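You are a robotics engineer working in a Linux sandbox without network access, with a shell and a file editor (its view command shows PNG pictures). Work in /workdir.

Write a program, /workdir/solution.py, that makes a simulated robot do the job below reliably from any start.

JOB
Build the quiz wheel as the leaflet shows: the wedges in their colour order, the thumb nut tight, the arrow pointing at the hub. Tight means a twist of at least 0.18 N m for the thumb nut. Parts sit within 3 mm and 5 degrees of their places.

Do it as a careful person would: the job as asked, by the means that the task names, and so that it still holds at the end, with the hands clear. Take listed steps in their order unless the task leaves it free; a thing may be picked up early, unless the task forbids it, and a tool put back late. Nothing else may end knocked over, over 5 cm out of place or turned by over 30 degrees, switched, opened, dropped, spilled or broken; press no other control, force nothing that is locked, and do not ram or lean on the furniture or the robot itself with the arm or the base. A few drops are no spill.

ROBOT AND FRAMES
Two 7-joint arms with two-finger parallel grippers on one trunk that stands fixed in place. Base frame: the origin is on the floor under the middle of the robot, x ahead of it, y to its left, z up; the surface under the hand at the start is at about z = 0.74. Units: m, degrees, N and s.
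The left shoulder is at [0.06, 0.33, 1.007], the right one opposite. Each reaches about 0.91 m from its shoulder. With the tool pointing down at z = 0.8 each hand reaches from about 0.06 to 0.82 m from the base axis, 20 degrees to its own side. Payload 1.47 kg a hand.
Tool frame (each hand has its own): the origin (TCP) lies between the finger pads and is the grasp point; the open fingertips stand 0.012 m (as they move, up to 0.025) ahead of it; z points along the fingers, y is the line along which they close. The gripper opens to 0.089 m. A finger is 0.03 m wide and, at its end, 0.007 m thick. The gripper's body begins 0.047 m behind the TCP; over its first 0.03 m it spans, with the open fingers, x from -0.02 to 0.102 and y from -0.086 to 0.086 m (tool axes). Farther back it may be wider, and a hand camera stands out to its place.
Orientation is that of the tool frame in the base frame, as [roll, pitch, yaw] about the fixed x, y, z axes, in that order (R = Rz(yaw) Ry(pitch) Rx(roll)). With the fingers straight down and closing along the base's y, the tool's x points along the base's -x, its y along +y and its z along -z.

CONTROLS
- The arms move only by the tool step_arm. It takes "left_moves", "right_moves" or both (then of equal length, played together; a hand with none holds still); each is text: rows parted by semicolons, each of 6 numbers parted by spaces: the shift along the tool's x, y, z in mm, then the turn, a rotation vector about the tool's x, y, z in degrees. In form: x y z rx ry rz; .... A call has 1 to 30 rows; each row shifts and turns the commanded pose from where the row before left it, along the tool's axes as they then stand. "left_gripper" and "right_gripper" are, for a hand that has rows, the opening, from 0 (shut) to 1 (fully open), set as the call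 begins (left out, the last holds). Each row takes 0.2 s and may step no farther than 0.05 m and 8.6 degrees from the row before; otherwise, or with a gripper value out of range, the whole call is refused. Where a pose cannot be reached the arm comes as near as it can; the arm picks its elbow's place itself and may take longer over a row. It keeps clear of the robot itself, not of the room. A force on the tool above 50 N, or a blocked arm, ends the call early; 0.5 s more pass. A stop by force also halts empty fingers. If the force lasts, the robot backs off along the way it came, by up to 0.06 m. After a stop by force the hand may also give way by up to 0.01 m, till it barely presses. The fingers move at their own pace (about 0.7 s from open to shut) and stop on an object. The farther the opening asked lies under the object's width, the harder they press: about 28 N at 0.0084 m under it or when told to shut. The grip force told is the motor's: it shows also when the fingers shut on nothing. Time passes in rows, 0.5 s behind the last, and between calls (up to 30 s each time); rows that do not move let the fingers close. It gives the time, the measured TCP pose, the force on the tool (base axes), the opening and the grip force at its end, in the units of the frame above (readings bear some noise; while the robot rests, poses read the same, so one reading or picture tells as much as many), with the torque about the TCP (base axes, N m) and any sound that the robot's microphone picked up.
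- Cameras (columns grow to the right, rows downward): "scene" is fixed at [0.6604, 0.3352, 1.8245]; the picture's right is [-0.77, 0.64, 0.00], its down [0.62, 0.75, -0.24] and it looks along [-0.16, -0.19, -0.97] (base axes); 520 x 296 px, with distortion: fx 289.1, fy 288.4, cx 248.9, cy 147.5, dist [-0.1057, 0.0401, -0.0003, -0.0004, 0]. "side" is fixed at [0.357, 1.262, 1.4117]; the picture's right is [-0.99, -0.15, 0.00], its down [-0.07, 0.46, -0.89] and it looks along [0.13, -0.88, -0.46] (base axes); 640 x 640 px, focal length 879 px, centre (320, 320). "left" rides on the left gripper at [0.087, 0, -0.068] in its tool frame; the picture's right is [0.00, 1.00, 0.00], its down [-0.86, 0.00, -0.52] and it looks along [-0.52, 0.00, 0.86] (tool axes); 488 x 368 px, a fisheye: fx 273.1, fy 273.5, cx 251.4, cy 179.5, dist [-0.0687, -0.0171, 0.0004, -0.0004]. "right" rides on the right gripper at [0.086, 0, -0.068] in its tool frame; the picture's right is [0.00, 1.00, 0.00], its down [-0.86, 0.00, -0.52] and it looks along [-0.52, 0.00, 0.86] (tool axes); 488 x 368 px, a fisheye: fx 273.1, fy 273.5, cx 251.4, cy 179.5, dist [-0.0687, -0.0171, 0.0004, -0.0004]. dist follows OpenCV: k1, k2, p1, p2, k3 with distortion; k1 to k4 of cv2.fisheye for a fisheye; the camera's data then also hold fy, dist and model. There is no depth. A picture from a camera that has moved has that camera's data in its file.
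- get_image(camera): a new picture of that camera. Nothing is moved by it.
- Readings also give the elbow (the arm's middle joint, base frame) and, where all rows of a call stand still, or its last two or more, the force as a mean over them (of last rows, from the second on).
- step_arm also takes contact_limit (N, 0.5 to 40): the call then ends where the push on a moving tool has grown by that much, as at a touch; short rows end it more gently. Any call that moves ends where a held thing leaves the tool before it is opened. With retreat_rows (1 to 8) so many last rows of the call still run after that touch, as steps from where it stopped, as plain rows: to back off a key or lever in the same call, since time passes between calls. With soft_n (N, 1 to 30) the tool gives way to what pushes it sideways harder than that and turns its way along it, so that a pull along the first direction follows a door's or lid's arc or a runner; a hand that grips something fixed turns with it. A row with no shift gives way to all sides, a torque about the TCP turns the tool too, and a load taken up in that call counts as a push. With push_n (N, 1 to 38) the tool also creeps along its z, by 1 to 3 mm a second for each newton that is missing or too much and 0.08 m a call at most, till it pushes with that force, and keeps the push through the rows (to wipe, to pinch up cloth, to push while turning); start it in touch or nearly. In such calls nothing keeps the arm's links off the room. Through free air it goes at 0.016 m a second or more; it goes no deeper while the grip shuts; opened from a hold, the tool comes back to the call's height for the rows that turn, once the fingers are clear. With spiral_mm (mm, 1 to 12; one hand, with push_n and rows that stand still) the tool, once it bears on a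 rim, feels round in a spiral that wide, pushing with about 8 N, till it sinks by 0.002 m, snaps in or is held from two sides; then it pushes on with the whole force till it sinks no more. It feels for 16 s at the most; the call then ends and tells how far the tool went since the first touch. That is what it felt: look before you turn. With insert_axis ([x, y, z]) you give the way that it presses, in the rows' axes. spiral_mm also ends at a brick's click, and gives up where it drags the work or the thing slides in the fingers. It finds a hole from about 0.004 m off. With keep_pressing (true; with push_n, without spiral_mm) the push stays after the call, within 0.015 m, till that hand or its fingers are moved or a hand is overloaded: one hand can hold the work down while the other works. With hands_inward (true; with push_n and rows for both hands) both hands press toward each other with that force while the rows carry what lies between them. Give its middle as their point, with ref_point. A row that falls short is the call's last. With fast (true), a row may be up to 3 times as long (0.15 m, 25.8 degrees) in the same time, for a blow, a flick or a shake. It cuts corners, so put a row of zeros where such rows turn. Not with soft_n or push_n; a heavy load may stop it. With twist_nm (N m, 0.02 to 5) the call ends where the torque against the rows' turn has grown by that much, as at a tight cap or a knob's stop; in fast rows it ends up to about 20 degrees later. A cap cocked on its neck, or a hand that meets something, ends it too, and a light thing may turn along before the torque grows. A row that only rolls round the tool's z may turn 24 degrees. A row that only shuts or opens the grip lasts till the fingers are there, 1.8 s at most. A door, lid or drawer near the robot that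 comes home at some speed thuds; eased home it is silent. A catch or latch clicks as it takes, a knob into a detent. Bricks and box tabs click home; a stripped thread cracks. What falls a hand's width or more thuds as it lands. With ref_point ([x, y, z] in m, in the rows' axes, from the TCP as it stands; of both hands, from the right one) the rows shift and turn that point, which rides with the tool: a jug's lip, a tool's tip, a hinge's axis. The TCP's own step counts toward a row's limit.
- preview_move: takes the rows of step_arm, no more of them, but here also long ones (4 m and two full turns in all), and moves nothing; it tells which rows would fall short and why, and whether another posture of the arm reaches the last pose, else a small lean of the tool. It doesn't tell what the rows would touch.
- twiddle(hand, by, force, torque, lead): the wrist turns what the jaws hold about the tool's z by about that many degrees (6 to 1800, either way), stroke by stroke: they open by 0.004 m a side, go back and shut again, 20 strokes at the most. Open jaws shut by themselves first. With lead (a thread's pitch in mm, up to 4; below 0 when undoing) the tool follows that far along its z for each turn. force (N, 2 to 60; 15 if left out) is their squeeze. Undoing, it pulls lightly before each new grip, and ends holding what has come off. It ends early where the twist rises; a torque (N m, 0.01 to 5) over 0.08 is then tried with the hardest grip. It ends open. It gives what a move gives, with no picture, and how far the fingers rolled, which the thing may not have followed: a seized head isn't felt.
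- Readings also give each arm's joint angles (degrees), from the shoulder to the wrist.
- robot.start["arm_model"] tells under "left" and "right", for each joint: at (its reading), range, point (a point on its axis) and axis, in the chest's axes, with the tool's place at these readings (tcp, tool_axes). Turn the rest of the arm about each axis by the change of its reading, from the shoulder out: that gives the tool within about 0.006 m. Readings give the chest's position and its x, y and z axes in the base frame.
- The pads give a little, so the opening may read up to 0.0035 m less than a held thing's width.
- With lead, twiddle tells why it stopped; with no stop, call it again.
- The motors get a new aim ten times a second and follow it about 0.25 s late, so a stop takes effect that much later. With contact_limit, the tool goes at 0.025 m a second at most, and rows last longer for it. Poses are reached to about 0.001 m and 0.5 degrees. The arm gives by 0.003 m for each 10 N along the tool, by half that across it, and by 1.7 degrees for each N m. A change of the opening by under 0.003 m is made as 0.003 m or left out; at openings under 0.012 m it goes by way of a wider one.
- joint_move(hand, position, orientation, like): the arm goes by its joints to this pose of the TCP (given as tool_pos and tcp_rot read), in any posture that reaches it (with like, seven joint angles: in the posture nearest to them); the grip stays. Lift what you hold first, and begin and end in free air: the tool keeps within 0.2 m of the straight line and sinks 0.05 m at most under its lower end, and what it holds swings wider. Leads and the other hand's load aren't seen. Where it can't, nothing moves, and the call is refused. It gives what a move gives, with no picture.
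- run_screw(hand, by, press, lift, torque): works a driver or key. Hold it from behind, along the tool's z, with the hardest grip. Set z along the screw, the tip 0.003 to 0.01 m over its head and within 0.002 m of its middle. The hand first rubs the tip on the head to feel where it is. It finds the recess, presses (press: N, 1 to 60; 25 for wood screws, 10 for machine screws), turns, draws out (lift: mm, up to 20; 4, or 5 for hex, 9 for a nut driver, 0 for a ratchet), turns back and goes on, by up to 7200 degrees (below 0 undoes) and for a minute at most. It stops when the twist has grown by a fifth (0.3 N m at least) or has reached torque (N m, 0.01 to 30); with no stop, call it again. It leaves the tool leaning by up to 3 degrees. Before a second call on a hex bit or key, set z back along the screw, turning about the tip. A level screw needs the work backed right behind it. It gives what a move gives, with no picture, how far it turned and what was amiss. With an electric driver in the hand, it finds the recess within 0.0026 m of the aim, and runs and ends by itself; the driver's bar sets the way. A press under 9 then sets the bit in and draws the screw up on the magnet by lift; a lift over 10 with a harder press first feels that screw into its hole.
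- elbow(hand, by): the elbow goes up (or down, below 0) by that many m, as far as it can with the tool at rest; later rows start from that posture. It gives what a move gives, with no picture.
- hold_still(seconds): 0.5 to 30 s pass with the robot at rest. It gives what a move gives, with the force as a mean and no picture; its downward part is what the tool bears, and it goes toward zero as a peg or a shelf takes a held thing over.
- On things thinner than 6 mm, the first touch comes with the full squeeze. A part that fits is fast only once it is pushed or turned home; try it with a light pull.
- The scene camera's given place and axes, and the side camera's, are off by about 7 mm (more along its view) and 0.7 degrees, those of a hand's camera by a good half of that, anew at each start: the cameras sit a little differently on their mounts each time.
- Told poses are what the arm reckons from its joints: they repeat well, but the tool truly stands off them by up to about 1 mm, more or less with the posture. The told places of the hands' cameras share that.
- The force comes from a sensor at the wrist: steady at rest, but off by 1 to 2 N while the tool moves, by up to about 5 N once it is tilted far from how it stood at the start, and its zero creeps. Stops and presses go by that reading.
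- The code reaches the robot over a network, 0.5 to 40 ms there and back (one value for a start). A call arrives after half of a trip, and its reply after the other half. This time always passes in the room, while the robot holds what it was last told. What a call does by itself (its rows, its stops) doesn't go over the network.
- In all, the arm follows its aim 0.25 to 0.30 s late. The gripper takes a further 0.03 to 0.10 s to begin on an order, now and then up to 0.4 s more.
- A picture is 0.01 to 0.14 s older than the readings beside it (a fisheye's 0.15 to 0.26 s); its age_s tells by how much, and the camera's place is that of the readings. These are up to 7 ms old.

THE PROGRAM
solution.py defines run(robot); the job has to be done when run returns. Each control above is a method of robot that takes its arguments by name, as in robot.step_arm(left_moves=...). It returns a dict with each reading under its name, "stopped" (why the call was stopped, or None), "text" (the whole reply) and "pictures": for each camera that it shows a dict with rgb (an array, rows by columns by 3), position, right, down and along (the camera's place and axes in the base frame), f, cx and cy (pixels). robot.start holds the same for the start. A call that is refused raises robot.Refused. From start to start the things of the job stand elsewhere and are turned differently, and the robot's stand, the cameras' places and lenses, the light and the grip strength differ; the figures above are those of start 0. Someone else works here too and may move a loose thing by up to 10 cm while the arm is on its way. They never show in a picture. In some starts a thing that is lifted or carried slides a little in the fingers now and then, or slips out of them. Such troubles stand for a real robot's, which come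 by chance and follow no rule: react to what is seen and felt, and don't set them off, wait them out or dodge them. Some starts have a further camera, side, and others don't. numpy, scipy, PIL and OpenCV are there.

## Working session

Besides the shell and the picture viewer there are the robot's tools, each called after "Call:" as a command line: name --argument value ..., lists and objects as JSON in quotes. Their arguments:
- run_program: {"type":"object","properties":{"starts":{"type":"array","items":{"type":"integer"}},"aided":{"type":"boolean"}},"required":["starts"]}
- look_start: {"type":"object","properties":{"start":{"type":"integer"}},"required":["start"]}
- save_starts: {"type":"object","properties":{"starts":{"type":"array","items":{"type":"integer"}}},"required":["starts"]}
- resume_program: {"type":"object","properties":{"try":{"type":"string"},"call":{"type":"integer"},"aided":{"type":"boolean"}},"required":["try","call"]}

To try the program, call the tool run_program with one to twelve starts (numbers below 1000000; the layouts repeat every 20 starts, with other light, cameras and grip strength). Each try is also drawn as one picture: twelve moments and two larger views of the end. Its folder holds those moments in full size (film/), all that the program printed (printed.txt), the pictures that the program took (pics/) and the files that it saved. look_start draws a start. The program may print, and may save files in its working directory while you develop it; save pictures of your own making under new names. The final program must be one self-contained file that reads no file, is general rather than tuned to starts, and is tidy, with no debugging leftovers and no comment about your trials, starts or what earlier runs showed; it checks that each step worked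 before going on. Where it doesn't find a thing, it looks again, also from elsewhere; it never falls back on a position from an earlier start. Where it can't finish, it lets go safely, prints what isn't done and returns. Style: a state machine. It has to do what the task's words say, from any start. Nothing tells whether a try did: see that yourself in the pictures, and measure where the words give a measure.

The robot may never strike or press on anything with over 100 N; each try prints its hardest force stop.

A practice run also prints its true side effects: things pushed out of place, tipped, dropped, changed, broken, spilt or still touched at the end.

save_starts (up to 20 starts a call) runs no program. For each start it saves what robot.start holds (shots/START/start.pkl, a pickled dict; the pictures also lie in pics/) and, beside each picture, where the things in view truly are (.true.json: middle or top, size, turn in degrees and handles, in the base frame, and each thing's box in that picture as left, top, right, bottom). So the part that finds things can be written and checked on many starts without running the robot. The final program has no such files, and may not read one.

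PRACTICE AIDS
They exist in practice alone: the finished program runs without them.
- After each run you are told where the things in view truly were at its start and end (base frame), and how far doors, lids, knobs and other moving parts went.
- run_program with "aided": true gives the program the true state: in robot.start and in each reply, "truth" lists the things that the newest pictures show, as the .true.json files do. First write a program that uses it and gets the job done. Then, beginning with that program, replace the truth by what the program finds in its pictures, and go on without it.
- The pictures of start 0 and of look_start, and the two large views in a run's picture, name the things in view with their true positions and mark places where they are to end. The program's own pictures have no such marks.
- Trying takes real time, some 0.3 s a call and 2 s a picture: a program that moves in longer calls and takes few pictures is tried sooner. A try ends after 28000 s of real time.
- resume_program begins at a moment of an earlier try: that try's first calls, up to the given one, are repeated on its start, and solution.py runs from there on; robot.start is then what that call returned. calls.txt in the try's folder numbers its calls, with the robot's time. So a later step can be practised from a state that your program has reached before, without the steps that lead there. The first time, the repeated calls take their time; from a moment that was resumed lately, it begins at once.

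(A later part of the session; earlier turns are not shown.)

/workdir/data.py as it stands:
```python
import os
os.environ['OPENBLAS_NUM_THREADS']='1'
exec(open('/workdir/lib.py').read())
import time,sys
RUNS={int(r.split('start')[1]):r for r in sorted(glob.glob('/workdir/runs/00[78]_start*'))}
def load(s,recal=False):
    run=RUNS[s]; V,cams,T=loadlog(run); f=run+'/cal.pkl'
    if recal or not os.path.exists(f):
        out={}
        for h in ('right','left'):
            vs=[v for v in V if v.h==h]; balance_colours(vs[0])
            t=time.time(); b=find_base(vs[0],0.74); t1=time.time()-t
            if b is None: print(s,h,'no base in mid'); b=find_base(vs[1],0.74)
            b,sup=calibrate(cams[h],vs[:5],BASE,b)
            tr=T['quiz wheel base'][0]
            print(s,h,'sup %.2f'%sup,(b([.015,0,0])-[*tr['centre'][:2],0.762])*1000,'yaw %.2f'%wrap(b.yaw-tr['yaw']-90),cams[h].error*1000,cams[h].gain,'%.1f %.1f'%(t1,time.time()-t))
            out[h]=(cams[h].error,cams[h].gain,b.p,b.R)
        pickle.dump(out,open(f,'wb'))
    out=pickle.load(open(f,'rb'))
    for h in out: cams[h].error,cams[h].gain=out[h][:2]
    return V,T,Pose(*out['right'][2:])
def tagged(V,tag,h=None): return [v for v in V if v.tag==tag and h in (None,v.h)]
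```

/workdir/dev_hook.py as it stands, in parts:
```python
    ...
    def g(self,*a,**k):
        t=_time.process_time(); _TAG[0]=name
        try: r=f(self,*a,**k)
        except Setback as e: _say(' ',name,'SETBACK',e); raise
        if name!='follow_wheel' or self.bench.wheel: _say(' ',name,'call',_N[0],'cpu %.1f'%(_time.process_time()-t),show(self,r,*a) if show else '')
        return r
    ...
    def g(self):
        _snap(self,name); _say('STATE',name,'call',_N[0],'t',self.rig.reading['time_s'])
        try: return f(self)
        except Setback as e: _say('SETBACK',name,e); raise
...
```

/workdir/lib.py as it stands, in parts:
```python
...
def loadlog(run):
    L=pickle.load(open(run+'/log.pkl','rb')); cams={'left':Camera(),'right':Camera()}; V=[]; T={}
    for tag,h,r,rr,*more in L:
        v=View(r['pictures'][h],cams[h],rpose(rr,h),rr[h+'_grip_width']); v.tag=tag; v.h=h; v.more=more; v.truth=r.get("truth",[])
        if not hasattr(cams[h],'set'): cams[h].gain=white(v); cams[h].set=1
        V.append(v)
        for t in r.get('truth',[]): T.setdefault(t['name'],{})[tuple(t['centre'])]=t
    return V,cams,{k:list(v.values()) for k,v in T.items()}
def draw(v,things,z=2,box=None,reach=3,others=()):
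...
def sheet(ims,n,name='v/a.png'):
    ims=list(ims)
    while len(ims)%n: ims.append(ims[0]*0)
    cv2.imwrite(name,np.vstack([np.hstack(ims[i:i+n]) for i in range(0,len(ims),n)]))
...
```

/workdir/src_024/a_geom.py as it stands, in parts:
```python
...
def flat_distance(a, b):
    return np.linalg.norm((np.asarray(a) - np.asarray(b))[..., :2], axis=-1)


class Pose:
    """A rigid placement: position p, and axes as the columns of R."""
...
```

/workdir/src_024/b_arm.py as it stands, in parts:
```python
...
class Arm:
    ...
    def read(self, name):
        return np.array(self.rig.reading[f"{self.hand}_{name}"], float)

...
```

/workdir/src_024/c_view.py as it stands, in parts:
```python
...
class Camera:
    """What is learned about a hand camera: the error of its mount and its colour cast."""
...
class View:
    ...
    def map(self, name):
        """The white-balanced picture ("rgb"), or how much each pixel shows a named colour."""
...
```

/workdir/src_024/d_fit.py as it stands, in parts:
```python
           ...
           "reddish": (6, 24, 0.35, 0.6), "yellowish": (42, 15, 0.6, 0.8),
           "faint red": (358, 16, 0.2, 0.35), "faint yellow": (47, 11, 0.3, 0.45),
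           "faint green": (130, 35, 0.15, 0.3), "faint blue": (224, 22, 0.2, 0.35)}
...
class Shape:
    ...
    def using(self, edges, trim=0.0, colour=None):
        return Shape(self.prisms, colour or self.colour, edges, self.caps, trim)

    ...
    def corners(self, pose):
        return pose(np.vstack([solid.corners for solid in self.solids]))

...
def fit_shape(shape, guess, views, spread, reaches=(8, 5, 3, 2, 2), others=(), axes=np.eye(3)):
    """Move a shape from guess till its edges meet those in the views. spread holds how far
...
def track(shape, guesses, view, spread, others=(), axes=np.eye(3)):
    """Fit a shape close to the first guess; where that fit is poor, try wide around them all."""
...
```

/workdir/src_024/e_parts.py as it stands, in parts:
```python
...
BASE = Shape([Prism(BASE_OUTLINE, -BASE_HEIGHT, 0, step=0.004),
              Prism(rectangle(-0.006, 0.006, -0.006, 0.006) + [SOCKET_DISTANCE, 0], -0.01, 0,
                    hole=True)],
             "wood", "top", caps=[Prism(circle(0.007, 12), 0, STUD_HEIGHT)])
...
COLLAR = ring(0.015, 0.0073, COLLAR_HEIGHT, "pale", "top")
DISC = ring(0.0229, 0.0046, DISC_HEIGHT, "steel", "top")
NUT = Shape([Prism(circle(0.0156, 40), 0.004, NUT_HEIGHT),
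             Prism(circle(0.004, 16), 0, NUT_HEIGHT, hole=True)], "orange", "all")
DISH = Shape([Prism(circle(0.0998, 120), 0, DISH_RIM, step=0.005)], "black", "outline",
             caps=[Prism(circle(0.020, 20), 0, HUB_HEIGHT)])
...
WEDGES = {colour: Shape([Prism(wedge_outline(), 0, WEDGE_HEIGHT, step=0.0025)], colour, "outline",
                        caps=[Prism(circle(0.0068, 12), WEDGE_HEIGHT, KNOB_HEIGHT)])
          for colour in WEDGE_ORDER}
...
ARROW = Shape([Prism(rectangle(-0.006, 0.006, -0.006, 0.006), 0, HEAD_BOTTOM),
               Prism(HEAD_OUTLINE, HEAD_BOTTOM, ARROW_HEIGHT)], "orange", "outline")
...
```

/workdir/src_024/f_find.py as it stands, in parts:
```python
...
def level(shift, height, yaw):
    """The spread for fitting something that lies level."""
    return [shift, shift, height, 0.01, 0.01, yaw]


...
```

Call:
run_program --starts '[140,143,144,145,147,148,150,151,152,153,155,158]' --aided true

```text
start 140: the program ran to its end; ended at 1123 s after 594 calls; force stops 0; side effects: none; picture: runs/024_start140/film.png
truly, at the start (base frame, m): quiz wheel base middle [0.564, 0.043, 0.782], turned -88.0 degrees; bearing collar middle [0.557, -0.099, 0.758], turned -115.0 degrees; wheel dish middle [0.62, -0.241, 0.767], turned 89.0 degrees; blue wedge middle [0.657, 0.338, 0.761], turned -92.0 degrees; yellow wedge middle [0.685, 0.195, 0.761], turned 22.0 degrees; red wedge middle [0.461, 0.238, 0.761], turned -98.0 degrees; green wedge middle [0.461, 0.338, 0.761], turned -84.0 degrees; blue wedge middle [0.559, 0.338, 0.761], turned -99.0 degrees; yellow wedge middle [0.559, 0.238, 0.761], turned -93.0 degrees; red wedge middle [0.606, 0.499, 0.76], turned -64.0 degrees; green wedge middle [0.453,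 0.481, 0.761], turned 46.0 degrees; hub disc middle [0.621, -0.087, 0.756], turned -79.0 degrees; arrow pointer middle [0.431, -0.375, 0.755], turned -56.0 degrees; thumb nut middle [0.483, -0.321, 0.76], turned -40.0 degrees; wheel parts board middle [0.58, -0.24, 0.758], turned -91.0 degrees; wedge board middle [0.56, 0.338, 0.744], turned -90.0 degrees
truly, at the end (base frame, m): quiz wheel base middle [0.564, 0.043, 0.782], turned -88.0 degrees; bearing collar middle [0.549, 0.043, 0.768], turned -70.0 degrees; wheel dish middle [0.548, 0.043, 0.789], turned 113.0 degrees; blue wedge middle [0.605, 0.044, 0.792], turned -89.0 degrees; yellow wedge middle [0.589, 0.002, 0.792], turned -135.0 degrees; red wedge middle [0.548, -0.014, 0.792], turned -180.0 degrees; green wedge middle [0.507, 0.003, 0.792], turned 135.0 degrees; blue wedge middle [0.49, 0.043, 0.792], turned 90.0 degrees; yellow wedge middle [0.507, 0.083, 0.792], turned 46.0 degrees; red wedge middle [0.548, 0.101, 0.792], turned 1.0 degrees; green wedge middle [0.588, 0.085, 0.792], turned -44.0 degrees; hub disc middle [0.549, 0.043, 0.81], turned 36.0 degrees; arrow pointer middle [0.653, 0.046, 0.782], turned -88.0 degrees; thumb nut middle [0.549, 0.042, 0.822], turned -66.0 degrees; wedge board middle [0.56, 0.338, 0.744], turned -90.0 degrees; wheel parts board middle [0.58, -0.24, 0.758], turned -91.0 degrees
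The wheel is built.

start 143: the program ran to its end; ended at 1091 s after 581 calls; force stops 0; side effects: none; picture: runs/024_start143/film.png
truly, at the start (base frame, m): quiz wheel base middle [0.516, -0.058, 0.782], turned -91.0 degrees; bearing collar middle [0.509, -0.185, 0.754], turned -99.0 degrees; wheel dish middle [0.595, -0.348, 0.767], turned 87.0 degrees; blue wedge middle [0.657, 0.245, 0.761], turned -87.0 degrees; yellow wedge middle [0.666, 0.146, 0.761], turned -86.0 degrees; red wedge middle [0.446, 0.111, 0.761], turned 122.0 degrees; green wedge middle [0.462, 0.228, 0.761], turned -79.0 degrees; blue wedge middle [0.559, 0.237, 0.761], turned -94.0 degrees; yellow wedge middle [0.568, 0.137, 0.761], turned -88.0 degrees; red wedge middle [0.555, 0.41, 0.758], turned -149.0 degrees; green wedge middle [0.454, 0.374, 0.761], turned -165.0 degrees; hub disc middle [0.589, -0.205, 0.756], turned 70.0 degrees; arrow pointer middle [0.432, -0.436, 0.791], turned 177.0 degrees; thumb nut middle [0.457, -0.354, 0.76], turned -58.0 degrees; wedge board middle [0.56, 0.237, 0.744], turned -85.0 degrees; wheel parts board middle [0.555, -0.345, 0.758], turned -93.0 degrees
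truly, at the end (base frame, m): quiz wheel base middle [0.515, -0.058, 0.782], turned -91.0 degrees; bearing collar middle [0.5, -0.057, 0.768], turned 23.0 degrees; wheel dish middle [0.5, -0.057, 0.789], turned 126.0 degrees; blue wedge middle [0.557, -0.06, 0.792], turned -93.0 degrees; yellow wedge middle [0.538, -0.101, 0.792], turned -139.0 degrees; red wedge middle [0.503, 0.001, 0.792], turned -3.0 degrees; green wedge middle [0.543, -0.018, 0.792], turned -47.0 degrees; blue wedge middle [0.443, -0.052, 0.792], turned 87.0 degrees; yellow wedge middle [0.462, -0.013, 0.792], turned 42.0 degrees; red wedge middle [0.496, -0.114, 0.792], turned 176.0 degrees; green wedge middle [0.456, -0.094, 0.792], turned 132.0 degrees; hub disc middle [0.501, -0.057, 0.81], turned 132.0 degrees; arrow pointer middle [0.604, -0.059, 0.781], turned -91.0 degrees; thumb nut middle [0.5, -0.057, 0.822], turned -67.0 degrees; wheel parts board middle [0.555, -0.345, 0.758], turned -93.0 degrees; wedge board middle [0.56, 0.237, 0.744], turned -85.0 degrees
Setback while trying to put the dish on the axle: the dish slipped out of the fingers.
The wheel is built.

start 144: the program ran to its end; ended at 1085 s after 596 calls; force stops 0; side effects: none; picture: runs/024_start144/film.png
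truly, at the start (base frame, m): quiz wheel base middle [0.57, -0.005, 0.782], turned -87.0 degrees; bearing collar middle [0.531, -0.151, 0.758], turned -130.0 degrees; wheel dish middle [0.65, -0.292, 0.767], turned 90.0 degrees; blue wedge middle [0.733, 0.28, 0.761], turned -179.0 degrees; yellow wedge middle [0.712, 0.188, 0.761], turned -91.0 degrees; red wedge middle [0.501, 0.158, 0.761], turned 90.0 degrees; green wedge middle [0.517, 0.29, 0.761], turned -85.0 degrees; blue wedge middle [0.615, 0.289, 0.761], turned -100.0 degrees; yellow wedge middle [0.62, 0.151, 0.761], turned 171.0 degrees; red wedge middle [0.599, 0.463, 0.758], turned 173.0 degrees; green wedge middle [0.473, 0.412, 0.761], turned -7.0 degrees; hub disc middle [0.457, -0.248, 0.755], turned 40.0 degrees; arrow pointer middle [0.475, -0.431, 0.766], turned 125.0 degrees; thumb nut middle [0.479, -0.321, 0.761], turned 11.0 degrees; wedge board middle [0.616, 0.289, 0.744], turned -91.0 degrees; wheel parts board middle [0.61, -0.292, 0.758], turned -90.0 degrees
truly, at the end (base frame, m): quiz wheel base middle [0.569, -0.005, 0.782], turned -88.0 degrees; bearing collar middle [0.554, -0.006, 0.768], turned -130.0 degrees; wheel dish middle [0.554, -0.006, 0.789], turned 134.0 degrees; blue wedge middle [0.61, -0.007, 0.792], turned -92.0 degrees; yellow wedge middle [0.593, -0.049, 0.792], turned -138.0 degrees; red wedge middle [0.557, 0.051, 0.792], turned -2.0 degrees; green wedge middle [0.51, -0.043, 0.792], turned 132.0 degrees; blue wedge middle [0.496, -0.002, 0.792], turned 87.0 degrees; yellow wedge middle [0.515, 0.037, 0.792], turned 42.0 degrees; red wedge middle [0.55, -0.062, 0.792], turned 177.0 degrees; green wedge middle [0.597, 0.034, 0.792], turned -47.0 degrees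; hub disc middle [0.555, -0.005, 0.81], turned 42.0 degrees; arrow pointer middle [0.659, -0.001, 0.782], turned -87.0 degrees; thumb nut middle [0.554, -0.006, 0.822], turned 31.0 degrees; wheel parts board middle [0.61, -0.292, 0.758], turned -90.0 degrees; wedge board middle [0.616, 0.289, 0.744], turned -91.0 degrees
Setback while trying to lay the wedges in their colour order: the blue wedge is not where it was.
The wheel is built.

start 145: the program ran to its end; ended at 1174 s after 627 calls; force stops 0; side effects: none; picture: runs/024_start145/film.png
truly, at the start (base frame, m): quiz wheel base middle [0.477, -0.014, 0.782], turned -96.0 degrees; bearing collar middle [0.304, -0.186, 0.754], turned 162.0 degrees; wheel dish middle [0.503, -0.284, 0.767], turned 92.0 degrees; blue wedge middle [0.591, 0.28, 0.761], turned 60.0 degrees; yellow wedge middle [0.543, 0.183, 0.761], turned -92.0 degrees; red wedge middle [0.331, 0.151, 0.761], turned 22.0 degrees; green wedge middle [0.349, 0.286, 0.761], turned -86.0 degrees; blue wedge middle [0.472, 0.285, 0.761], turned 64.0 degrees; yellow wedge middle [0.445, 0.185, 0.761], turned -94.0 degrees; red wedge middle [0.468, 0.422, 0.761], turned 53.0 degrees; green wedge middle [0.322, 0.446, 0.76], turned -60.0 degrees; hub disc middle [0.344, -0.248, 0.756], turned 92.0 degrees; arrow pointer middle [0.282, -0.382, 0.746], turned -124.0 degrees; thumb nut middle [0.317, -0.323, 0.76], turned 90.0 degrees; wedge board middle [0.448, 0.284, 0.744], turned -91.0 degrees; wheel parts board middle [0.463, -0.285, 0.758], turned -88.0 degrees
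truly, at the end (base frame, m): quiz wheel base middle [0.477, -0.014, 0.782], turned -96.0 degrees; bearing collar middle [0.462, -0.012, 0.768], turned -175.0 degrees; wheel dish middle [0.461, -0.012, 0.789], turned 124.0 degrees; blue wedge middle [0.516, -0.026, 0.792], turned -103.0 degrees; yellow wedge middle [0.491, -0.062, 0.792], turned -148.0 degrees; red wedge middle [0.447, -0.069, 0.792], turned 166.0 degrees; green wedge middle [0.51, 0.018, 0.792], turned -57.0 degrees; blue wedge middle [0.405, 0.001, 0.792], turned 78.0 degrees; yellow wedge middle [0.431, 0.037, 0.792], turned 33.0 degrees; red wedge middle [0.474, 0.043, 0.792], turned -12.0 degrees; green wedge middle [0.412, -0.042, 0.792], turned 122.0 degrees; hub disc middle [0.462, -0.012, 0.81], turned 166.0 degrees; arrow pointer middle [0.565, -0.022, 0.781], turned -96.0 degrees; thumb nut middle [0.462, -0.013, 0.822], turned 105.0 degrees; wedge board middle [0.448, 0.284, 0.744], turned -91.0 degrees; wheel parts board middle [0.463, -0.285, 0.758], turned -88.0 degrees
Setback while trying to stand the arrow in its socket: the arrow does not go into its socket.
The wheel is built.

start 147: the program ran to its end; ended at 1088 s after 587 calls; force stops 0; side effects: none; picture: runs/024_start147/film.png
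truly, at the start (base frame, m): quiz wheel base middle [0.539, 0.005, 0.782], turned -87.0 degrees; bearing collar middle [0.398, -0.155, 0.754], turned -87.0 degrees; wheel dish middle [0.599, -0.281, 0.767], turned 92.0 degrees; blue wedge middle [0.652, 0.268, 0.761], turned -97.0 degrees; yellow wedge middle [0.667, 0.161, 0.761], turned -115.0 degrees; red wedge middle [0.448, 0.186, 0.761], turned -104.0 degrees; green wedge middle [0.457, 0.286, 0.761], turned -90.0 degrees; blue wedge middle [0.555, 0.277, 0.761], turned -105.0 degrees; yellow wedge middle [0.545, 0.177, 0.761], turned -98.0 degrees; red wedge middle [0.585, 0.389, 0.761], turned 143.0 degrees; green wedge middle [0.473, 0.479, 0.753], turned -165.0 degrees; hub disc middle [0.402, -0.233, 0.755], turned 131.0 degrees; arrow pointer middle [0.444, -0.384, 0.791], turned -178.0 degrees; thumb nut middle [0.416, -0.303, 0.76], turned -73.0 degrees; wheel parts board middle [0.559, -0.283, 0.758], turned -88.0 degrees
truly, at the end (base frame, m): quiz wheel base middle [0.539, 0.005, 0.782], turned -87.0 degrees; bearing collar middle [0.524, 0.004, 0.768], turned -78.0 degrees; wheel dish middle [0.524, 0.004, 0.789], turned 138.0 degrees; blue wedge middle [0.58, 0.008, 0.792], turned -87.0 degrees; yellow wedge middle [0.567, -0.034, 0.792], turned -131.0 degrees; red wedge middle [0.528, -0.053, 0.792], turned -176.0 degrees; green wedge middle [0.562, 0.048, 0.792], turned -42.0 degrees; blue wedge middle [0.466, 0.003, 0.792], turned 93.0 degrees; yellow wedge middle [0.481, 0.044, 0.792], turned 48.0 degrees; red wedge middle [0.521, 0.062, 0.792], turned 3.0 degrees; green wedge middle [0.485, -0.038, 0.792], turned 140.0 degrees; hub disc middle [0.525, 0.004, 0.81], turned 136.0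 degrees; arrow pointer middle [0.628, 0.008, 0.781], turned -87.0 degrees; thumb nut middle [0.524, 0.004, 0.822], turned -65.0 degrees; wheel parts board middle [0.559, -0.283, 0.758], turned -88.0 degrees; wedge board middle [0.555, 0.277, 0.744], turned -95.0 degrees
Setback while trying to lay the wedges in their colour order: the red wedge does not lie flat in the dish.
Setback while trying to put the hub disc on: the base is not where it was.
The wheel is built.

start 148: the program ran to its end; ended at 1329 s after 728 calls; force stops 0; side effects: none; picture: runs/024_start148/film.png
truly, at the start (base frame, m): quiz wheel base middle [0.587, 0.067, 0.782], turned -87.0 degrees; bearing collar middle [0.569, -0.096, 0.758], turned 134.0 degrees; wheel dish middle [0.65, -0.242, 0.767], turned 90.0 degrees; blue wedge middle [0.707, 0.338, 0.761], turned -92.0 degrees; yellow wedge middle [0.707, 0.238, 0.761], turned -91.0 degrees; red wedge middle [0.456, 0.221, 0.76], turned 168.0 degrees; green wedge middle [0.512, 0.338, 0.761], turned -84.0 degrees; blue wedge middle [0.61, 0.338, 0.761], turned -99.0 degrees; yellow wedge middle [0.609, 0.238, 0.761], turned -93.0 degrees; red wedge middle [0.648, 0.463, 0.761], turned -138.0 degrees; green wedge middle [0.487, 0.531, 0.753], turned 164.0 degrees; hub disc middle [0.492, -0.202, 0.756], turned 90.0 degrees; arrow pointer middle [0.491, -0.081, 0.753], turned -58.0 degrees; thumb nut middle [0.492, -0.272, 0.76], turned 90.0 degrees; wedge board middle [0.61, 0.338, 0.744], turned -90.0 degrees; wheel parts board middle [0.61, -0.242, 0.758], turned -90.0 degrees
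truly, at the end (base frame, m): quiz wheel base middle [0.587, 0.067, 0.782], turned -87.0 degrees; bearing collar middle [0.571, 0.066, 0.768], turned 156.0 degrees; wheel dish middle [0.571, 0.066, 0.789], turned 107.0 degrees; blue wedge middle [0.628, 0.059, 0.792], turned -96.0 degrees; yellow wedge middle [0.605, 0.021, 0.792], turned -142.0 degrees; red wedge middle [0.578, 0.123, 0.792], turned -6.0 degrees; green wedge middle [0.617, 0.102, 0.792], turned -51.0 degrees; blue wedge middle [0.514, 0.073, 0.792], turned 83.0 degrees; yellow wedge middle [0.536, 0.111, 0.792], turned 39.0 degrees; red wedge middle [0.563, 0.009, 0.792], turned 173.0 degrees; green wedge middle [0.526, 0.031, 0.792], turned 128.0 degrees; hub disc middle [0.572, 0.066, 0.81], turned 153.0 degrees; arrow pointer middle [0.675, 0.071, 0.781], turned -87.0 degrees; thumb nut middle [0.572, 0.066, 0.822], turned 108.0 degrees; wedge board middle [0.61, 0.338, 0.744], turned -90.0 degrees; wheel parts board middle [0.61, -0.242, 0.758], turned -90.0 degrees
Setback while trying to lay the wedges in their colour order: the red wedge does not lie flat in the dish.
Setback while trying to lay the wedges in their colour order: the red wedge does not lie flat in the dish.
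Setback while trying to lay the wedges in their colour order: the red wedge does not lie flat in the dish.
Setback while trying to lay the wedges in their colour order: the red wedge does not lie flat in the dish.
Setback while trying to lay the wedges in their colour order: the red wedge does not lie flat in the dish.
The wheel is built.

start 150: the program ran to its end; ended at 1137 s after 583 calls; force stops 0; side effects: none; picture: runs/024_start150/film.png
truly, at the start (base frame, m): quiz wheel base middle [0.435, 0.031, 0.782], turned -90.0 degrees; bearing collar middle [0.321, -0.109, 0.758], turned -87.0 degrees; wheel dish middle [0.45, -0.251, 0.767], turned 88.0 degrees; blue wedge middle [0.511, 0.332, 0.761], turned -91.0 degrees; yellow wedge middle [0.532, 0.207, 0.761], turned 144.0 degrees; red wedge middle [0.316, 0.229, 0.761], turned -97.0 degrees; green wedge middle [0.315, 0.329, 0.761], turned -84.0 degrees; blue wedge middle [0.413, 0.33, 0.761], turned -98.0 degrees; yellow wedge middle [0.414, 0.23, 0.761], turned -92.0 degrees; red wedge middle [0.437, 0.554, 0.753], turned -96.0 degrees; green wedge middle [0.278, 0.481, 0.761], turned 133.0 degrees; hub disc middle [0.43, -0.096, 0.756], turned 5.0 degrees; arrow pointer middle [0.246, -0.307, 0.753], turned 9.0 degrees; thumb nut middle [0.311, -0.221, 0.76], turned 102.0 degrees; wedge board middle [0.413, 0.33, 0.744], turned -89.0 degrees; wheel parts board middle [0.41, -0.25, 0.758], turned -92.0 degrees
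truly, at the end (base frame, m): quiz wheel base middle [0.435, 0.032, 0.782], turned -90.0 degrees; bearing collar middle [0.42, 0.032, 0.768], turned -45.0 degrees; wheel dish middle [0.42, 0.032, 0.789], turned 129.0 degrees; blue wedge middle [0.363, 0.031, 0.792], turned 91.0 degrees; yellow wedge middle [0.378, 0.072, 0.792], turned 46.0 degrees; red wedge middle [0.42, -0.025, 0.792], turned -180.0 degrees; green wedge middle [0.459, 0.074, 0.792], turned -43.0 degrees; blue wedge middle [0.477, 0.033, 0.792], turned -90.0 degrees; yellow wedge middle [0.461, -0.009, 0.792], turned -135.0 degrees; red wedge middle [0.418, 0.09, 0.792], turned 2.0 degrees; green wedge middle [0.379, -0.009, 0.792], turned 136.0 degrees; hub disc middle [0.421, 0.032, 0.81], turned 146.0 degrees; arrow pointer middle [0.524, 0.032, 0.781], turned -90.0 degrees; thumb nut middle [0.42, 0.032, 0.822], turned 158.0 degrees; wedge board middle [0.413, 0.33, 0.744], turned -89.0 degrees; wheel parts board middle [0.41, -0.25, 0.758], turned -92.0 degrees
Setback while trying to stand the arrow in its socket: the fingers missed the arrow.
The wheel is built.

start 151: the program ran to its end; ended at 1106 s after 600 calls; force stops 0; side effects: none; picture: runs/024_start151/film.png
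truly, at the start (base frame, m): quiz wheel base middle [0.571, -0.001, 0.782], turned -85.0 degrees; bearing collar middle [0.458, -0.143, 0.754], turned 130.0 degrees; wheel dish middle [0.65, -0.292, 0.767], turned 90.0 degrees; blue wedge middle [0.745, 0.291, 0.761], turned -146.0 degrees; yellow wedge middle [0.707, 0.188, 0.761], turned -91.0 degrees; red wedge middle [0.501, 0.185, 0.761], turned 50.0 degrees; green wedge middle [0.512, 0.288, 0.761], turned -84.0 degrees; blue wedge middle [0.623, 0.287, 0.761], turned -166.0 degrees; yellow wedge middle [0.609, 0.188, 0.761], turned -93.0 degrees; red wedge middle [0.659, 0.451, 0.759], turned -32.0 degrees; green wedge middle [0.52, 0.463, 0.758], turned -16.0 degrees; hub disc middle [0.492, -0.252, 0.756], turned 90.0 degrees; arrow pointer middle [0.492, -0.389, 0.791], turned -180.0 degrees; thumb nut middle [0.492, -0.322, 0.76], turned 90.0 degrees; wheel parts board middle [0.61, -0.292, 0.758], turned -90.0 degrees; wedge board middle [0.61, 0.288, 0.744], turned -90.0 degrees
truly, at the end (base frame, m): quiz wheel base middle [0.656, -0.017, 0.782], turned -85.0 degrees; bearing collar middle [0.641, -0.018, 0.768], turned -159.0 degrees; wheel dish middle [0.641, -0.018, 0.789], turned 118.0 degrees; blue wedge middle [0.697, -0.011, 0.792], turned -84.0 degrees; yellow wedge middle [0.683, -0.058, 0.792], turned -132.0 degrees; red wedge middle [0.644, -0.076, 0.792], turned -177.0 degrees; green wedge middle [0.677, 0.027, 0.792], turned -40.0 degrees; blue wedge middle [0.583, -0.022, 0.792], turned 94.0 degrees; yellow wedge middle [0.597, 0.019, 0.792], turned 50.0 degrees; red wedge middle [0.635, 0.04, 0.792], turned 5.0 degrees; green wedge middle [0.602, -0.061, 0.792], turned 139.0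 degrees; hub disc middle [0.642, -0.018, 0.81], turned 95.0 degrees; arrow pointer middle [0.745, -0.01, 0.781], turned -85.0 degrees; thumb nut middle [0.641, -0.018, 0.822], turned 46.0 degrees; wheel parts board middle [0.61, -0.292, 0.758], turned -90.0 degrees; wedge board middle [0.61, 0.288, 0.744], turned -90.0 degrees
Setback while trying to put the collar on the axle: the base is not where it was.
Setback while trying to lay the wedges in their colour order: the yellow wedge slipped out of the fingers.
The wheel is built.

start 152: the program ran to its end; ended at 1081 s after 553 calls; force stops 0; side effects: none; picture: runs/024_start152/film.png
truly, at the start (base frame, m): quiz wheel base middle [0.376, -0.061, 0.782], turned -85.0 degrees; bearing collar middle [0.271, -0.217, 0.758], turned -139.0 degrees; wheel dish middle [0.453, -0.345, 0.767], turned 87.0 degrees; blue wedge middle [0.507, 0.238, 0.761], turned -92.0 degrees; yellow wedge middle [0.511, 0.12, 0.761], turned -23.0 degrees; red wedge middle [0.31, 0.118, 0.761], turned -9.0 degrees; green wedge middle [0.312, 0.238, 0.761], turned -84.0 degrees; blue wedge middle [0.41, 0.238, 0.761], turned -99.0 degrees; yellow wedge middle [0.409, 0.138, 0.761], turned -93.0 degrees; red wedge middle [0.434, 0.439, 0.753], turned 177.0 degrees; green wedge middle [0.288, 0.366, 0.761], turned -109.0 degrees; hub disc middle [0.298, -0.297, 0.756], turned 87.0 degrees; arrow pointer middle [0.253, -0.459, 0.753], turned -88.0 degrees; thumb nut middle [0.316, -0.396, 0.76], turned 167.0 degrees; wedge board middle [0.41, 0.238, 0.744], turned -90.0 degrees; quiz wheel leaflet middle [0.735, -0.051, 0.873], turned -92.0 degrees
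truly, at the end (base frame, m): quiz wheel base middle [0.376, -0.061, 0.782], turned -85.0 degrees; bearing collar middle [0.361, -0.062, 0.768], turned -113.0 degrees; wheel dish middle [0.36, -0.062, 0.789], turned 131.0 degrees; blue wedge middle [0.303, -0.064, 0.792], turned 93.0 degrees; yellow wedge middle [0.403, -0.101, 0.792], turned -132.0 degrees; red wedge middle [0.357, -0.004, 0.792], turned 4.0 degrees; green wedge middle [0.321, -0.104, 0.792], turned 138.0 degrees; blue wedge middle [0.417, -0.06, 0.792], turned -87.0 degrees; yellow wedge middle [0.318, -0.023, 0.792], turned 48.0 degrees; red wedge middle [0.362, -0.119, 0.792], turned -178.0 degrees; green wedge middle [0.398, -0.019, 0.792], turned -41.0 degrees; hub disc middle [0.36, -0.062, 0.81], turned 171.0 degrees; arrow pointer middle [0.464, -0.054, 0.781], turned -85.0 degrees; thumb nut middle [0.361, -0.062, 0.822], turned -154.0 degrees; wheel parts board middle [0.413, -0.343, 0.758], turned -93.0 degrees; wedge board middle [0.41, 0.238, 0.744], turned -90.0 degrees
Setback while trying to lay the wedges in their colour order: the green wedge does not go into the dish.
The wheel is built.

start 153: the program ran to its end; ended at 1127 s after 604 calls; force stops 0; side effects: none; picture: runs/024_start153/film.png
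truly, at the start (base frame, m): quiz wheel base middle [0.415, 0.048, 0.782], turned -90.0 degrees; bearing collar middle [0.304, -0.109, 0.758], turned -116.0 degrees; wheel dish middle [0.459, -0.245, 0.767], turned 88.0 degrees; blue wedge middle [0.517, 0.317, 0.761], turned -84.0 degrees; yellow wedge middle [0.5, 0.2, 0.761], turned 163.0 degrees; red wedge middle [0.293, 0.242, 0.761], turned -101.0 degrees; green wedge middle [0.298, 0.342, 0.761], turned -87.0 degrees; blue wedge middle [0.395, 0.337, 0.761], turned -102.0 degrees; yellow wedge middle [0.391, 0.237, 0.761], turned -95.0 degrees; red wedge middle [0.458, 0.496, 0.759], turned -92.0 degrees; green wedge middle [0.296, 0.472, 0.761], turned 13.0 degrees; hub disc middle [0.303, -0.199, 0.756], turned 88.0 degrees; arrow pointer middle [0.429, -0.091, 0.753], turned 175.0 degrees; thumb nut middle [0.317, -0.26, 0.76], turned 141.0 degrees; wedge board middle [0.396, 0.337, 0.744], turned -93.0 degrees; wheel parts board middle [0.419, -0.244, 0.758], turned -92.0 degrees
truly, at the end (base frame, m): quiz wheel base middle [0.414, 0.049, 0.782], turned -90.0 degrees; bearing collar middle [0.399, 0.05, 0.768], turned -157.0 degrees; wheel dish middle [0.399, 0.05, 0.789], turned 126.0 degrees; blue wedge middle [0.341, 0.052, 0.792], turned 89.0 degrees; yellow wedge middle [0.359, 0.092, 0.792], turned 44.0 degrees; red wedge middle [0.399, 0.107, 0.792], turned -1.0 degrees; green wedge middle [0.357, 0.011, 0.792], turned 134.0 degrees; blue wedge middle [0.456, 0.047, 0.792], turned -91.0 degrees; yellow wedge middle [0.437, 0.008, 0.792], turned -136.0 degrees; red wedge middle [0.396, -0.007, 0.792], turned 179.0 degrees; green wedge middle [0.44, 0.091, 0.792], turned -46.0 degrees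; hub disc middle [0.399, 0.05, 0.81], turned 69.0 degrees; arrow pointer middle [0.503, 0.049, 0.781], turned -90.0 degrees; thumb nut middle [0.399, 0.05, 0.822], turned 127.0 degrees; wedge board middle [0.396, 0.337, 0.744], turned -93.0 degrees; wheel parts board middle [0.419, -0.244, 0.758], turned -92.0 degrees
Setback while trying to lay the wedges in their colour order: the red wedge slipped out of the fingers.
Setback while trying to lay the wedges in their colour order: the red wedge does not lie flat in the dish.
The wheel is built.

start 155: the program ran to its end; ended at 1166 s after 622 calls; force stops 0; side effects: none; picture: runs/024_start155/film.png
truly, at the start (base frame, m): quiz wheel base middle [0.562, 0.0, 0.782], turned -92.0 degrees; bearing collar middle [0.403, -0.175, 0.754], turned 156.0 degrees; wheel dish middle [0.6, -0.292, 0.767], turned 90.0 degrees; blue wedge middle [0.657, 0.288, 0.761], turned -92.0 degrees; yellow wedge middle [0.679, 0.158, 0.761], turned -139.0 degrees; red wedge middle [0.462, 0.188, 0.761], turned -98.0 degrees; green wedge middle [0.462, 0.288, 0.761], turned -84.0 degrees; blue wedge middle [0.56, 0.288, 0.761], turned -99.0 degrees; yellow wedge middle [0.559, 0.188, 0.761], turned -93.0 degrees; red wedge middle [0.579, 0.427, 0.761], turned 0.0 degrees; green wedge middle [0.465, 0.403, 0.761], turned -20.0 degrees; hub disc middle [0.442, -0.252, 0.756], turned 90.0 degrees; arrow pointer middle [0.526, -0.146, 0.752], turned -149.0 degrees; thumb nut middle [0.442, -0.322, 0.76], turned 90.0 degrees; wedge board middle [0.56, 0.288, 0.744], turned -90.0 degrees; wheel parts board middle [0.56, -0.292, 0.758], turned -90.0 degrees
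truly, at the end (base frame, m): quiz wheel base middle [0.562, 0.001, 0.782], turned -92.0 degrees; bearing collar middle [0.547, 0.001, 0.768], turned 171.0 degrees; wheel dish middle [0.547, 0.001, 0.789], turned 118.0 degrees; blue wedge middle [0.603, -0.007, 0.792], turned -96.0 degrees; yellow wedge middle [0.582, -0.045, 0.792], turned -141.0 degrees; red wedge middle [0.54, -0.056, 0.792], turned 174.0 degrees; green wedge middle [0.593, 0.038, 0.792], turned -52.0 degrees; blue wedge middle [0.49, 0.01, 0.792], turned 83.0 degrees; yellow wedge middle [0.512, 0.047, 0.792], turned 38.0 degrees; red wedge middle [0.554, 0.059, 0.792], turned -7.0 degrees; green wedge middle [0.502, -0.035, 0.792], turned 130.0 degrees; hub disc middle [0.548, 0.002, 0.81], turned 108.0 degrees; arrow pointer middle [0.651, -0.004, 0.782], turned -92.0 degrees; thumb nut middle [0.547, 0.001, 0.822], turned 100.0 degrees; wheel parts board middle [0.56, -0.292, 0.758], turned -90.0 degrees; wedge board middle [0.56, 0.288, 0.744], turned -90.0 degrees
Setback while trying to lay the wedges in their colour order: the red wedge does not lie flat in the dish.
Setback while trying to lay the wedges in their colour order: the blue wedge is not where it was.
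Setback while trying to stand the arrow in its socket: left hand: the arm fell short.
The wheel is built.

start 158: the program ran to its end; ended at 1140 s after 620 calls; force stops 0; side effects: none; picture: runs/024_start158/film.png
truly, at the start (base frame, m): quiz wheel base middle [0.436, 0.04, 0.782], turned -90.0 degrees; bearing collar middle [0.492, -0.083, 0.754], turned -145.0 degrees; wheel dish middle [0.45, -0.242, 0.767], turned 90.0 degrees; blue wedge middle [0.507, 0.338, 0.761], turned -92.0 degrees; yellow wedge middle [0.53, 0.233, 0.761], turned -159.0 degrees; red wedge middle [0.316, 0.198, 0.761], turned 87.0 degrees; green wedge middle [0.312, 0.338, 0.761], turned -84.0 degrees; blue wedge middle [0.41, 0.338, 0.761], turned -99.0 degrees; yellow wedge middle [0.409, 0.238, 0.761], turned -93.0 degrees; red wedge middle [0.46, 0.44, 0.761], turned -80.0 degrees; green wedge middle [0.338, 0.495, 0.76], turned -44.0 degrees; hub disc middle [0.292, -0.202, 0.756], turned 90.0 degrees; arrow pointer middle [0.304, -0.41, 0.751], turned 170.0 degrees; thumb nut middle [0.27, -0.322, 0.76], turned 179.0 degrees; wedge board middle [0.41, 0.338, 0.744], turned -90.0 degrees; wheel parts board middle [0.41, -0.242, 0.758], turned -90.0 degrees
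truly, at the end (base frame, m): quiz wheel base middle [0.436, 0.041, 0.782], turned -90.0 degrees; bearing collar middle [0.421, 0.04, 0.768], turned -128.0 degrees; wheel dish middle [0.421, 0.04, 0.789], turned 133.0 degrees; blue wedge middle [0.363, 0.04, 0.792], turned 92.0 degrees; yellow wedge middle [0.379, 0.08, 0.792], turned 47.0 degrees; red wedge middle [0.419, 0.097, 0.792], turned 3.0 degrees; green wedge middle [0.46, 0.083, 0.792], turned -42.0 degrees; blue wedge middle [0.478, 0.04, 0.792], turned -91.0 degrees; yellow wedge middle [0.461, -0.001, 0.792], turned -135.0 degrees; red wedge middle [0.42, -0.018, 0.792], turned -180.0 degrees; green wedge middle [0.38, -0.001, 0.792], turned 136.0 degrees; hub disc middle [0.421, 0.041, 0.81], turned -171.0 degrees; arrow pointer middle [0.525, 0.041, 0.781], turned -90.0 degrees; thumb nut middle [0.421, 0.04, 0.822], turned -111.0 degrees; wedge board middle [0.41, 0.338, 0.744], turned -90.0 degrees; wheel parts board middle [0.41, -0.242, 0.758], turned -90.0 degrees
The wheel is built.
```

```bash
cd /workdir; grep -h -B1 "does not lie flat" runs/024_*/trace.txt | grep "fit wedges" | cut -c1-150; grep -n -B6 "does not lie flat" runs/024_start148/trace.txt | grep "look #" | head -4;  grep -n -B6 "does not lie flat" runs/024_start147/trace.txt | grep "look #"; cat t40.py | head -30
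```

```text
   fit wedges red sup 0.86 n154 moved [ 2.1 -2.1  1.3] [ 0.8 -5.6  0.6]
   fit wedges red sup 0.93 n147 moved [ 2.7 -3.   1.6] [ 3.6 -6.6  0.2]
   fit wedges red sup 0.95 n138 moved [ 1.7 -1.8  1.6] [ 1.8 -3.3 -0. ]
   fit wedges red sup 0.97 n132 moved [ 1.4 -1.7  2.2] [ 1.9 -3.6 -0.4]
   fit wedges red sup 0.93 n136 moved [ 1.2 -1.5  1.8] [ 2.  -3.  -0.7]
   fit wedges red sup 0.95 n138 moved [ 1.2 -1.5  1.9] [ 1.9 -3.3 -0.5]
   fit wedges red sup 0.92 n150 moved [1.7 1.5 1.6] [-1.6 -4.  -0.2]
   fit wedges red sup 0.77 n104 moved [ 1.  -1.1  0.4] [ 2.2 -4.5 -0.4]
111-   look #35 left
112-   look #36 left
136-   look #42 left
137-   look #43 left
110-   look #34 left
111-   look #35 left
# the flatness check: variants against truth
exec(open('data.py').read())
COLOURS.update({'hred':(6,24,.35,.6),'hyellow':(42,15,.6,.8),'hgreen':COLOURS['green'],'hblue':COLOURS['blue']})
SH={'base':BASE,'collar':COLLAR,'disc':DISC,'nut':NUT,'dish':DISH,'arrow':ARROW,**WEDGES}
CS=[]
for run in sorted(glob.glob('runs/018*')):
    V,_,_=loadlog(run); F=pickle.load(open(run+'/fits.pkl','rb'))
    for n,f in enumerate(F):
        if f[0]!='wedges': continue
        vs=[V[i] for i in f[2]]
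        for v in vs: v.camera=Camera(); v.camera.error,v.camera.gain=v.more
        t=sorted([t for t in vs[1].truth if f[1] in t['name']],key=lambda t:np.linalg.norm(t['centre']-f[5]))[0]
        oth=[(SH[g[1]],Pose(g[5],g[6])) for g in F[max(0,n-11):n] if g[2]==f[2][1:] and g[0] in('follow_wheel','follow_base') and g[1]!='base' and flat_distance(g[5],f[3])>.01]
        CS.append((run[9:],f,vs,t,oth))
def rep(label,fn):
    R=[]
    for run,f,vs,t,oth in CS:
        g=Pose(f[3],f[4]); p=fn(f,g,vs,oth); z=p(WEDGES['red'].prisms[0].corners[:11])[:,2]-g.p[2]
        R.append((z.max()*1000,run,f[2][0],f[1],round(p.tilt,1),t['tilt'],t['centre'][2]))
    R.sort(reverse=True); print(label,'median %.1f'%np.median([r[0] for r in R]),[('%.1f'%r[0],*map(str,r[1:])) for r in R[:5]])
rep('logged',lambda f,g,vs,o:Pose(f[5],f[6]))
S=[0.002,0.002,0.002,4,4,3]
for e in ('top','all','outline'):
  for h in ('','h'):
    rep(e+h,lambda f,g,vs,o:fit_shape(Shape(WEDGES[f[1]].prisms,h+f[1],e,WEDGES[f[1]].caps),g,vs,S,(5,3,2,2),o).pose)
```

```bash
cd /workdir && cat > t48.py <<'EOF'
exec(open('data.py').read())
ims=[]
for run,idx in (('024_start148',(35,36)),('024_start147',(34,35))):
    V,cams,T=loadlog('runs/'+run); F=pickle.load(open('runs/'+run+'/fits.pkl','rb'))
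    f=[f for f in F if f[0]=='wedges' and tuple(f[2])==idx][0]
    for i in idx:
        v=V[i]; v.camera.error,v.camera.gain=v.more
        ims.append(draw(v,[(WEDGES[f[1]].using('top',colour='faint red'),Pose(f[5],f[6]))],z=4,box=190 if 1 else 0))
    print([ (t['centre'],t.get('tilt')) for t in V[idx[1]].truth if 'red' in t['name']])
sheet(ims,2)
EOF
python3 t48.py
```

```text
[([0.571, 0.122, 0.792], 0), ([0.648, 0.463, 0.761], 0)]
[([0.448, 0.187, 0.761], 0), ([0.521, 0.06, 0.792], 0)]
```

View /workdir/v/a.png

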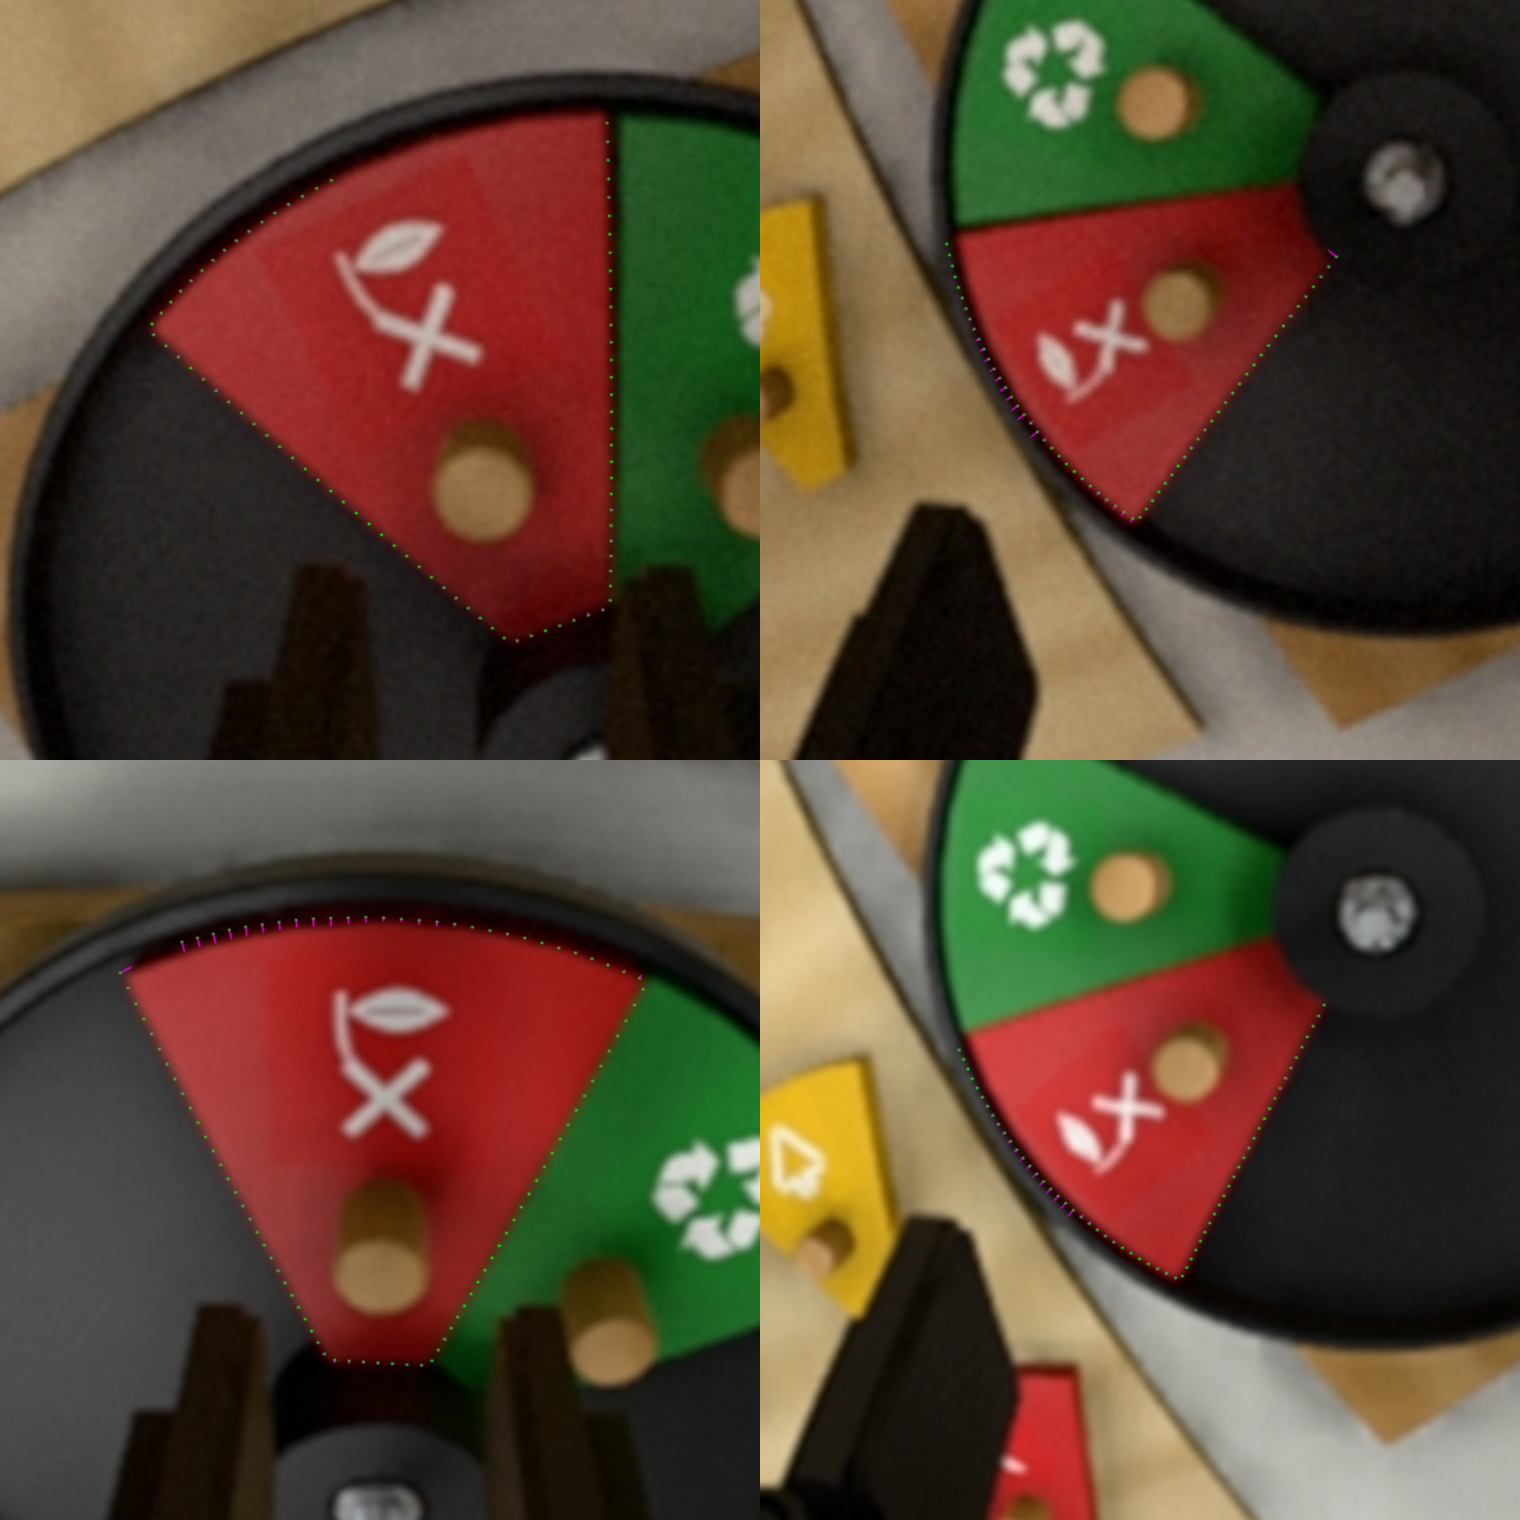

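```bash
cd /workdir && cat > t40.py <<'EOF'
# the flatness check: variants against truth
exec(open('data.py').read())
SH={'base':BASE,'collar':COLLAR,'disc':DISC,'nut':NUT,'dish':DISH,'arrow':ARROW,**WEDGES}
CS=[]
for run in sorted(glob.glob('runs/02[24]*')):
    V,_,_=loadlog(run); F=pickle.load(open(run+'/fits.pkl','rb'))
    for n,f in enumerate(F):
        if f[0]!='wedges': continue
        vs=[V[i] for i in f[2]]
        for v in vs: v.camera=Camera(); v.camera.error,v.camera.gain=v.more
        t=sorted([t for t in vs[1].truth if f[1] in t['name']],key=lambda t:np.linalg.norm(t['centre']-f[5]))[0]
        fw=[g for g in F[max(0,n-11):n] if g[2]==f[2][1:] and g[0] in('follow_wheel','follow_base') and g[1]!='base']
        oth=[(SH[g[1]],Pose(g[5],g[6])) for g in fw if flat_distance(g[5],f[3])>.01]
        me=[Pose(g[3],g[4]) for g in fw if flat_distance(g[5],f[3])<=.01][0]
        CS.append((run[5:],f,vs,t,oth,me))
def rep(label,col):
    R=[]
    for run,f,vs,t,oth,me in CS:
        sh=WEDGES[f[1]].using('top',colour=col(f[1])); tr=track(sh,[me],vs[1],level(.002,.0001,3),oth); g=tr.pose
        p=fit_shape(sh,g,vs,S,(5,3,2,2),oth).pose; z=(sh.corners(p)-sh.corners(g))[:,2]
        R.append((z.max()*1000,run,f[2][0],f[1],round(p.tilt,1),t['tilt'],t['centre'][2],tr.support))
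        for v in vs: v.maps.clear()
    R.sort(reverse=True); print(label,len(R),'median %.1f'%np.median([r[0] for r in R]),'minsup %.2f'%min(r[-1] for r in R),[('%.1f'%r[0],*map(str,r[1:-1])) for r in R[:5]])
S=[0.002,0.002,0.002,4,4,3]
rep('faint',lambda c:'faint '+c)
rep('plain',lambda c:c)
rep('fy',lambda c:'faint yellow' if c=='yellow' else c)
EOF
python3 t40.py
```

```text
faint 200 median 0.6 minsup 0.79 [('8.0', '024_start148', '35', 'red', '7.5', '0', '0.792'), ('5.7', '024_start148', '49', 'red', '4.0', '0', '0.792'), ('5.3', '024_start148', '63', 'red', '3.8', '0', '0.792'), ('5.2', '024_start153', '64', 'red', '4.3', '0', '0.792'), ('5.1', '024_start147', '34', 'red', '5.7', '0', '0.792')]
plain 200 median 0.5 minsup 0.79 [('7.9', '024_start148', '35', 'red', '7.4', '0', '0.792'), ('5.7', '024_start148', '49', 'red', '4.0', '0', '0.792'), ('5.3', '024_start148', '63', 'red', '3.8', '0', '0.792'), ('5.2', '024_start153', '64', 'red', '4.5', '0', '0.792'), ('5.1', '024_start147', '34', 'red', '5.7', '0', '0.792')]
fy 200 median 0.5 minsup 0.79 [('7.9', '024_start148', '35', 'red', '7.4', '0', '0.792'), ('5.7', '024_start148', '49', 'red', '4.0', '0', '0.792'), ('5.3', '024_start148', '63', 'red', '3.8', '0', '0.792'), ('5.2', '024_start153', '64', 'red', '4.5', '0', '0.792'), ('5.1', '024_start147', '34', 'red', '5.7', '0', '0.792')]
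```

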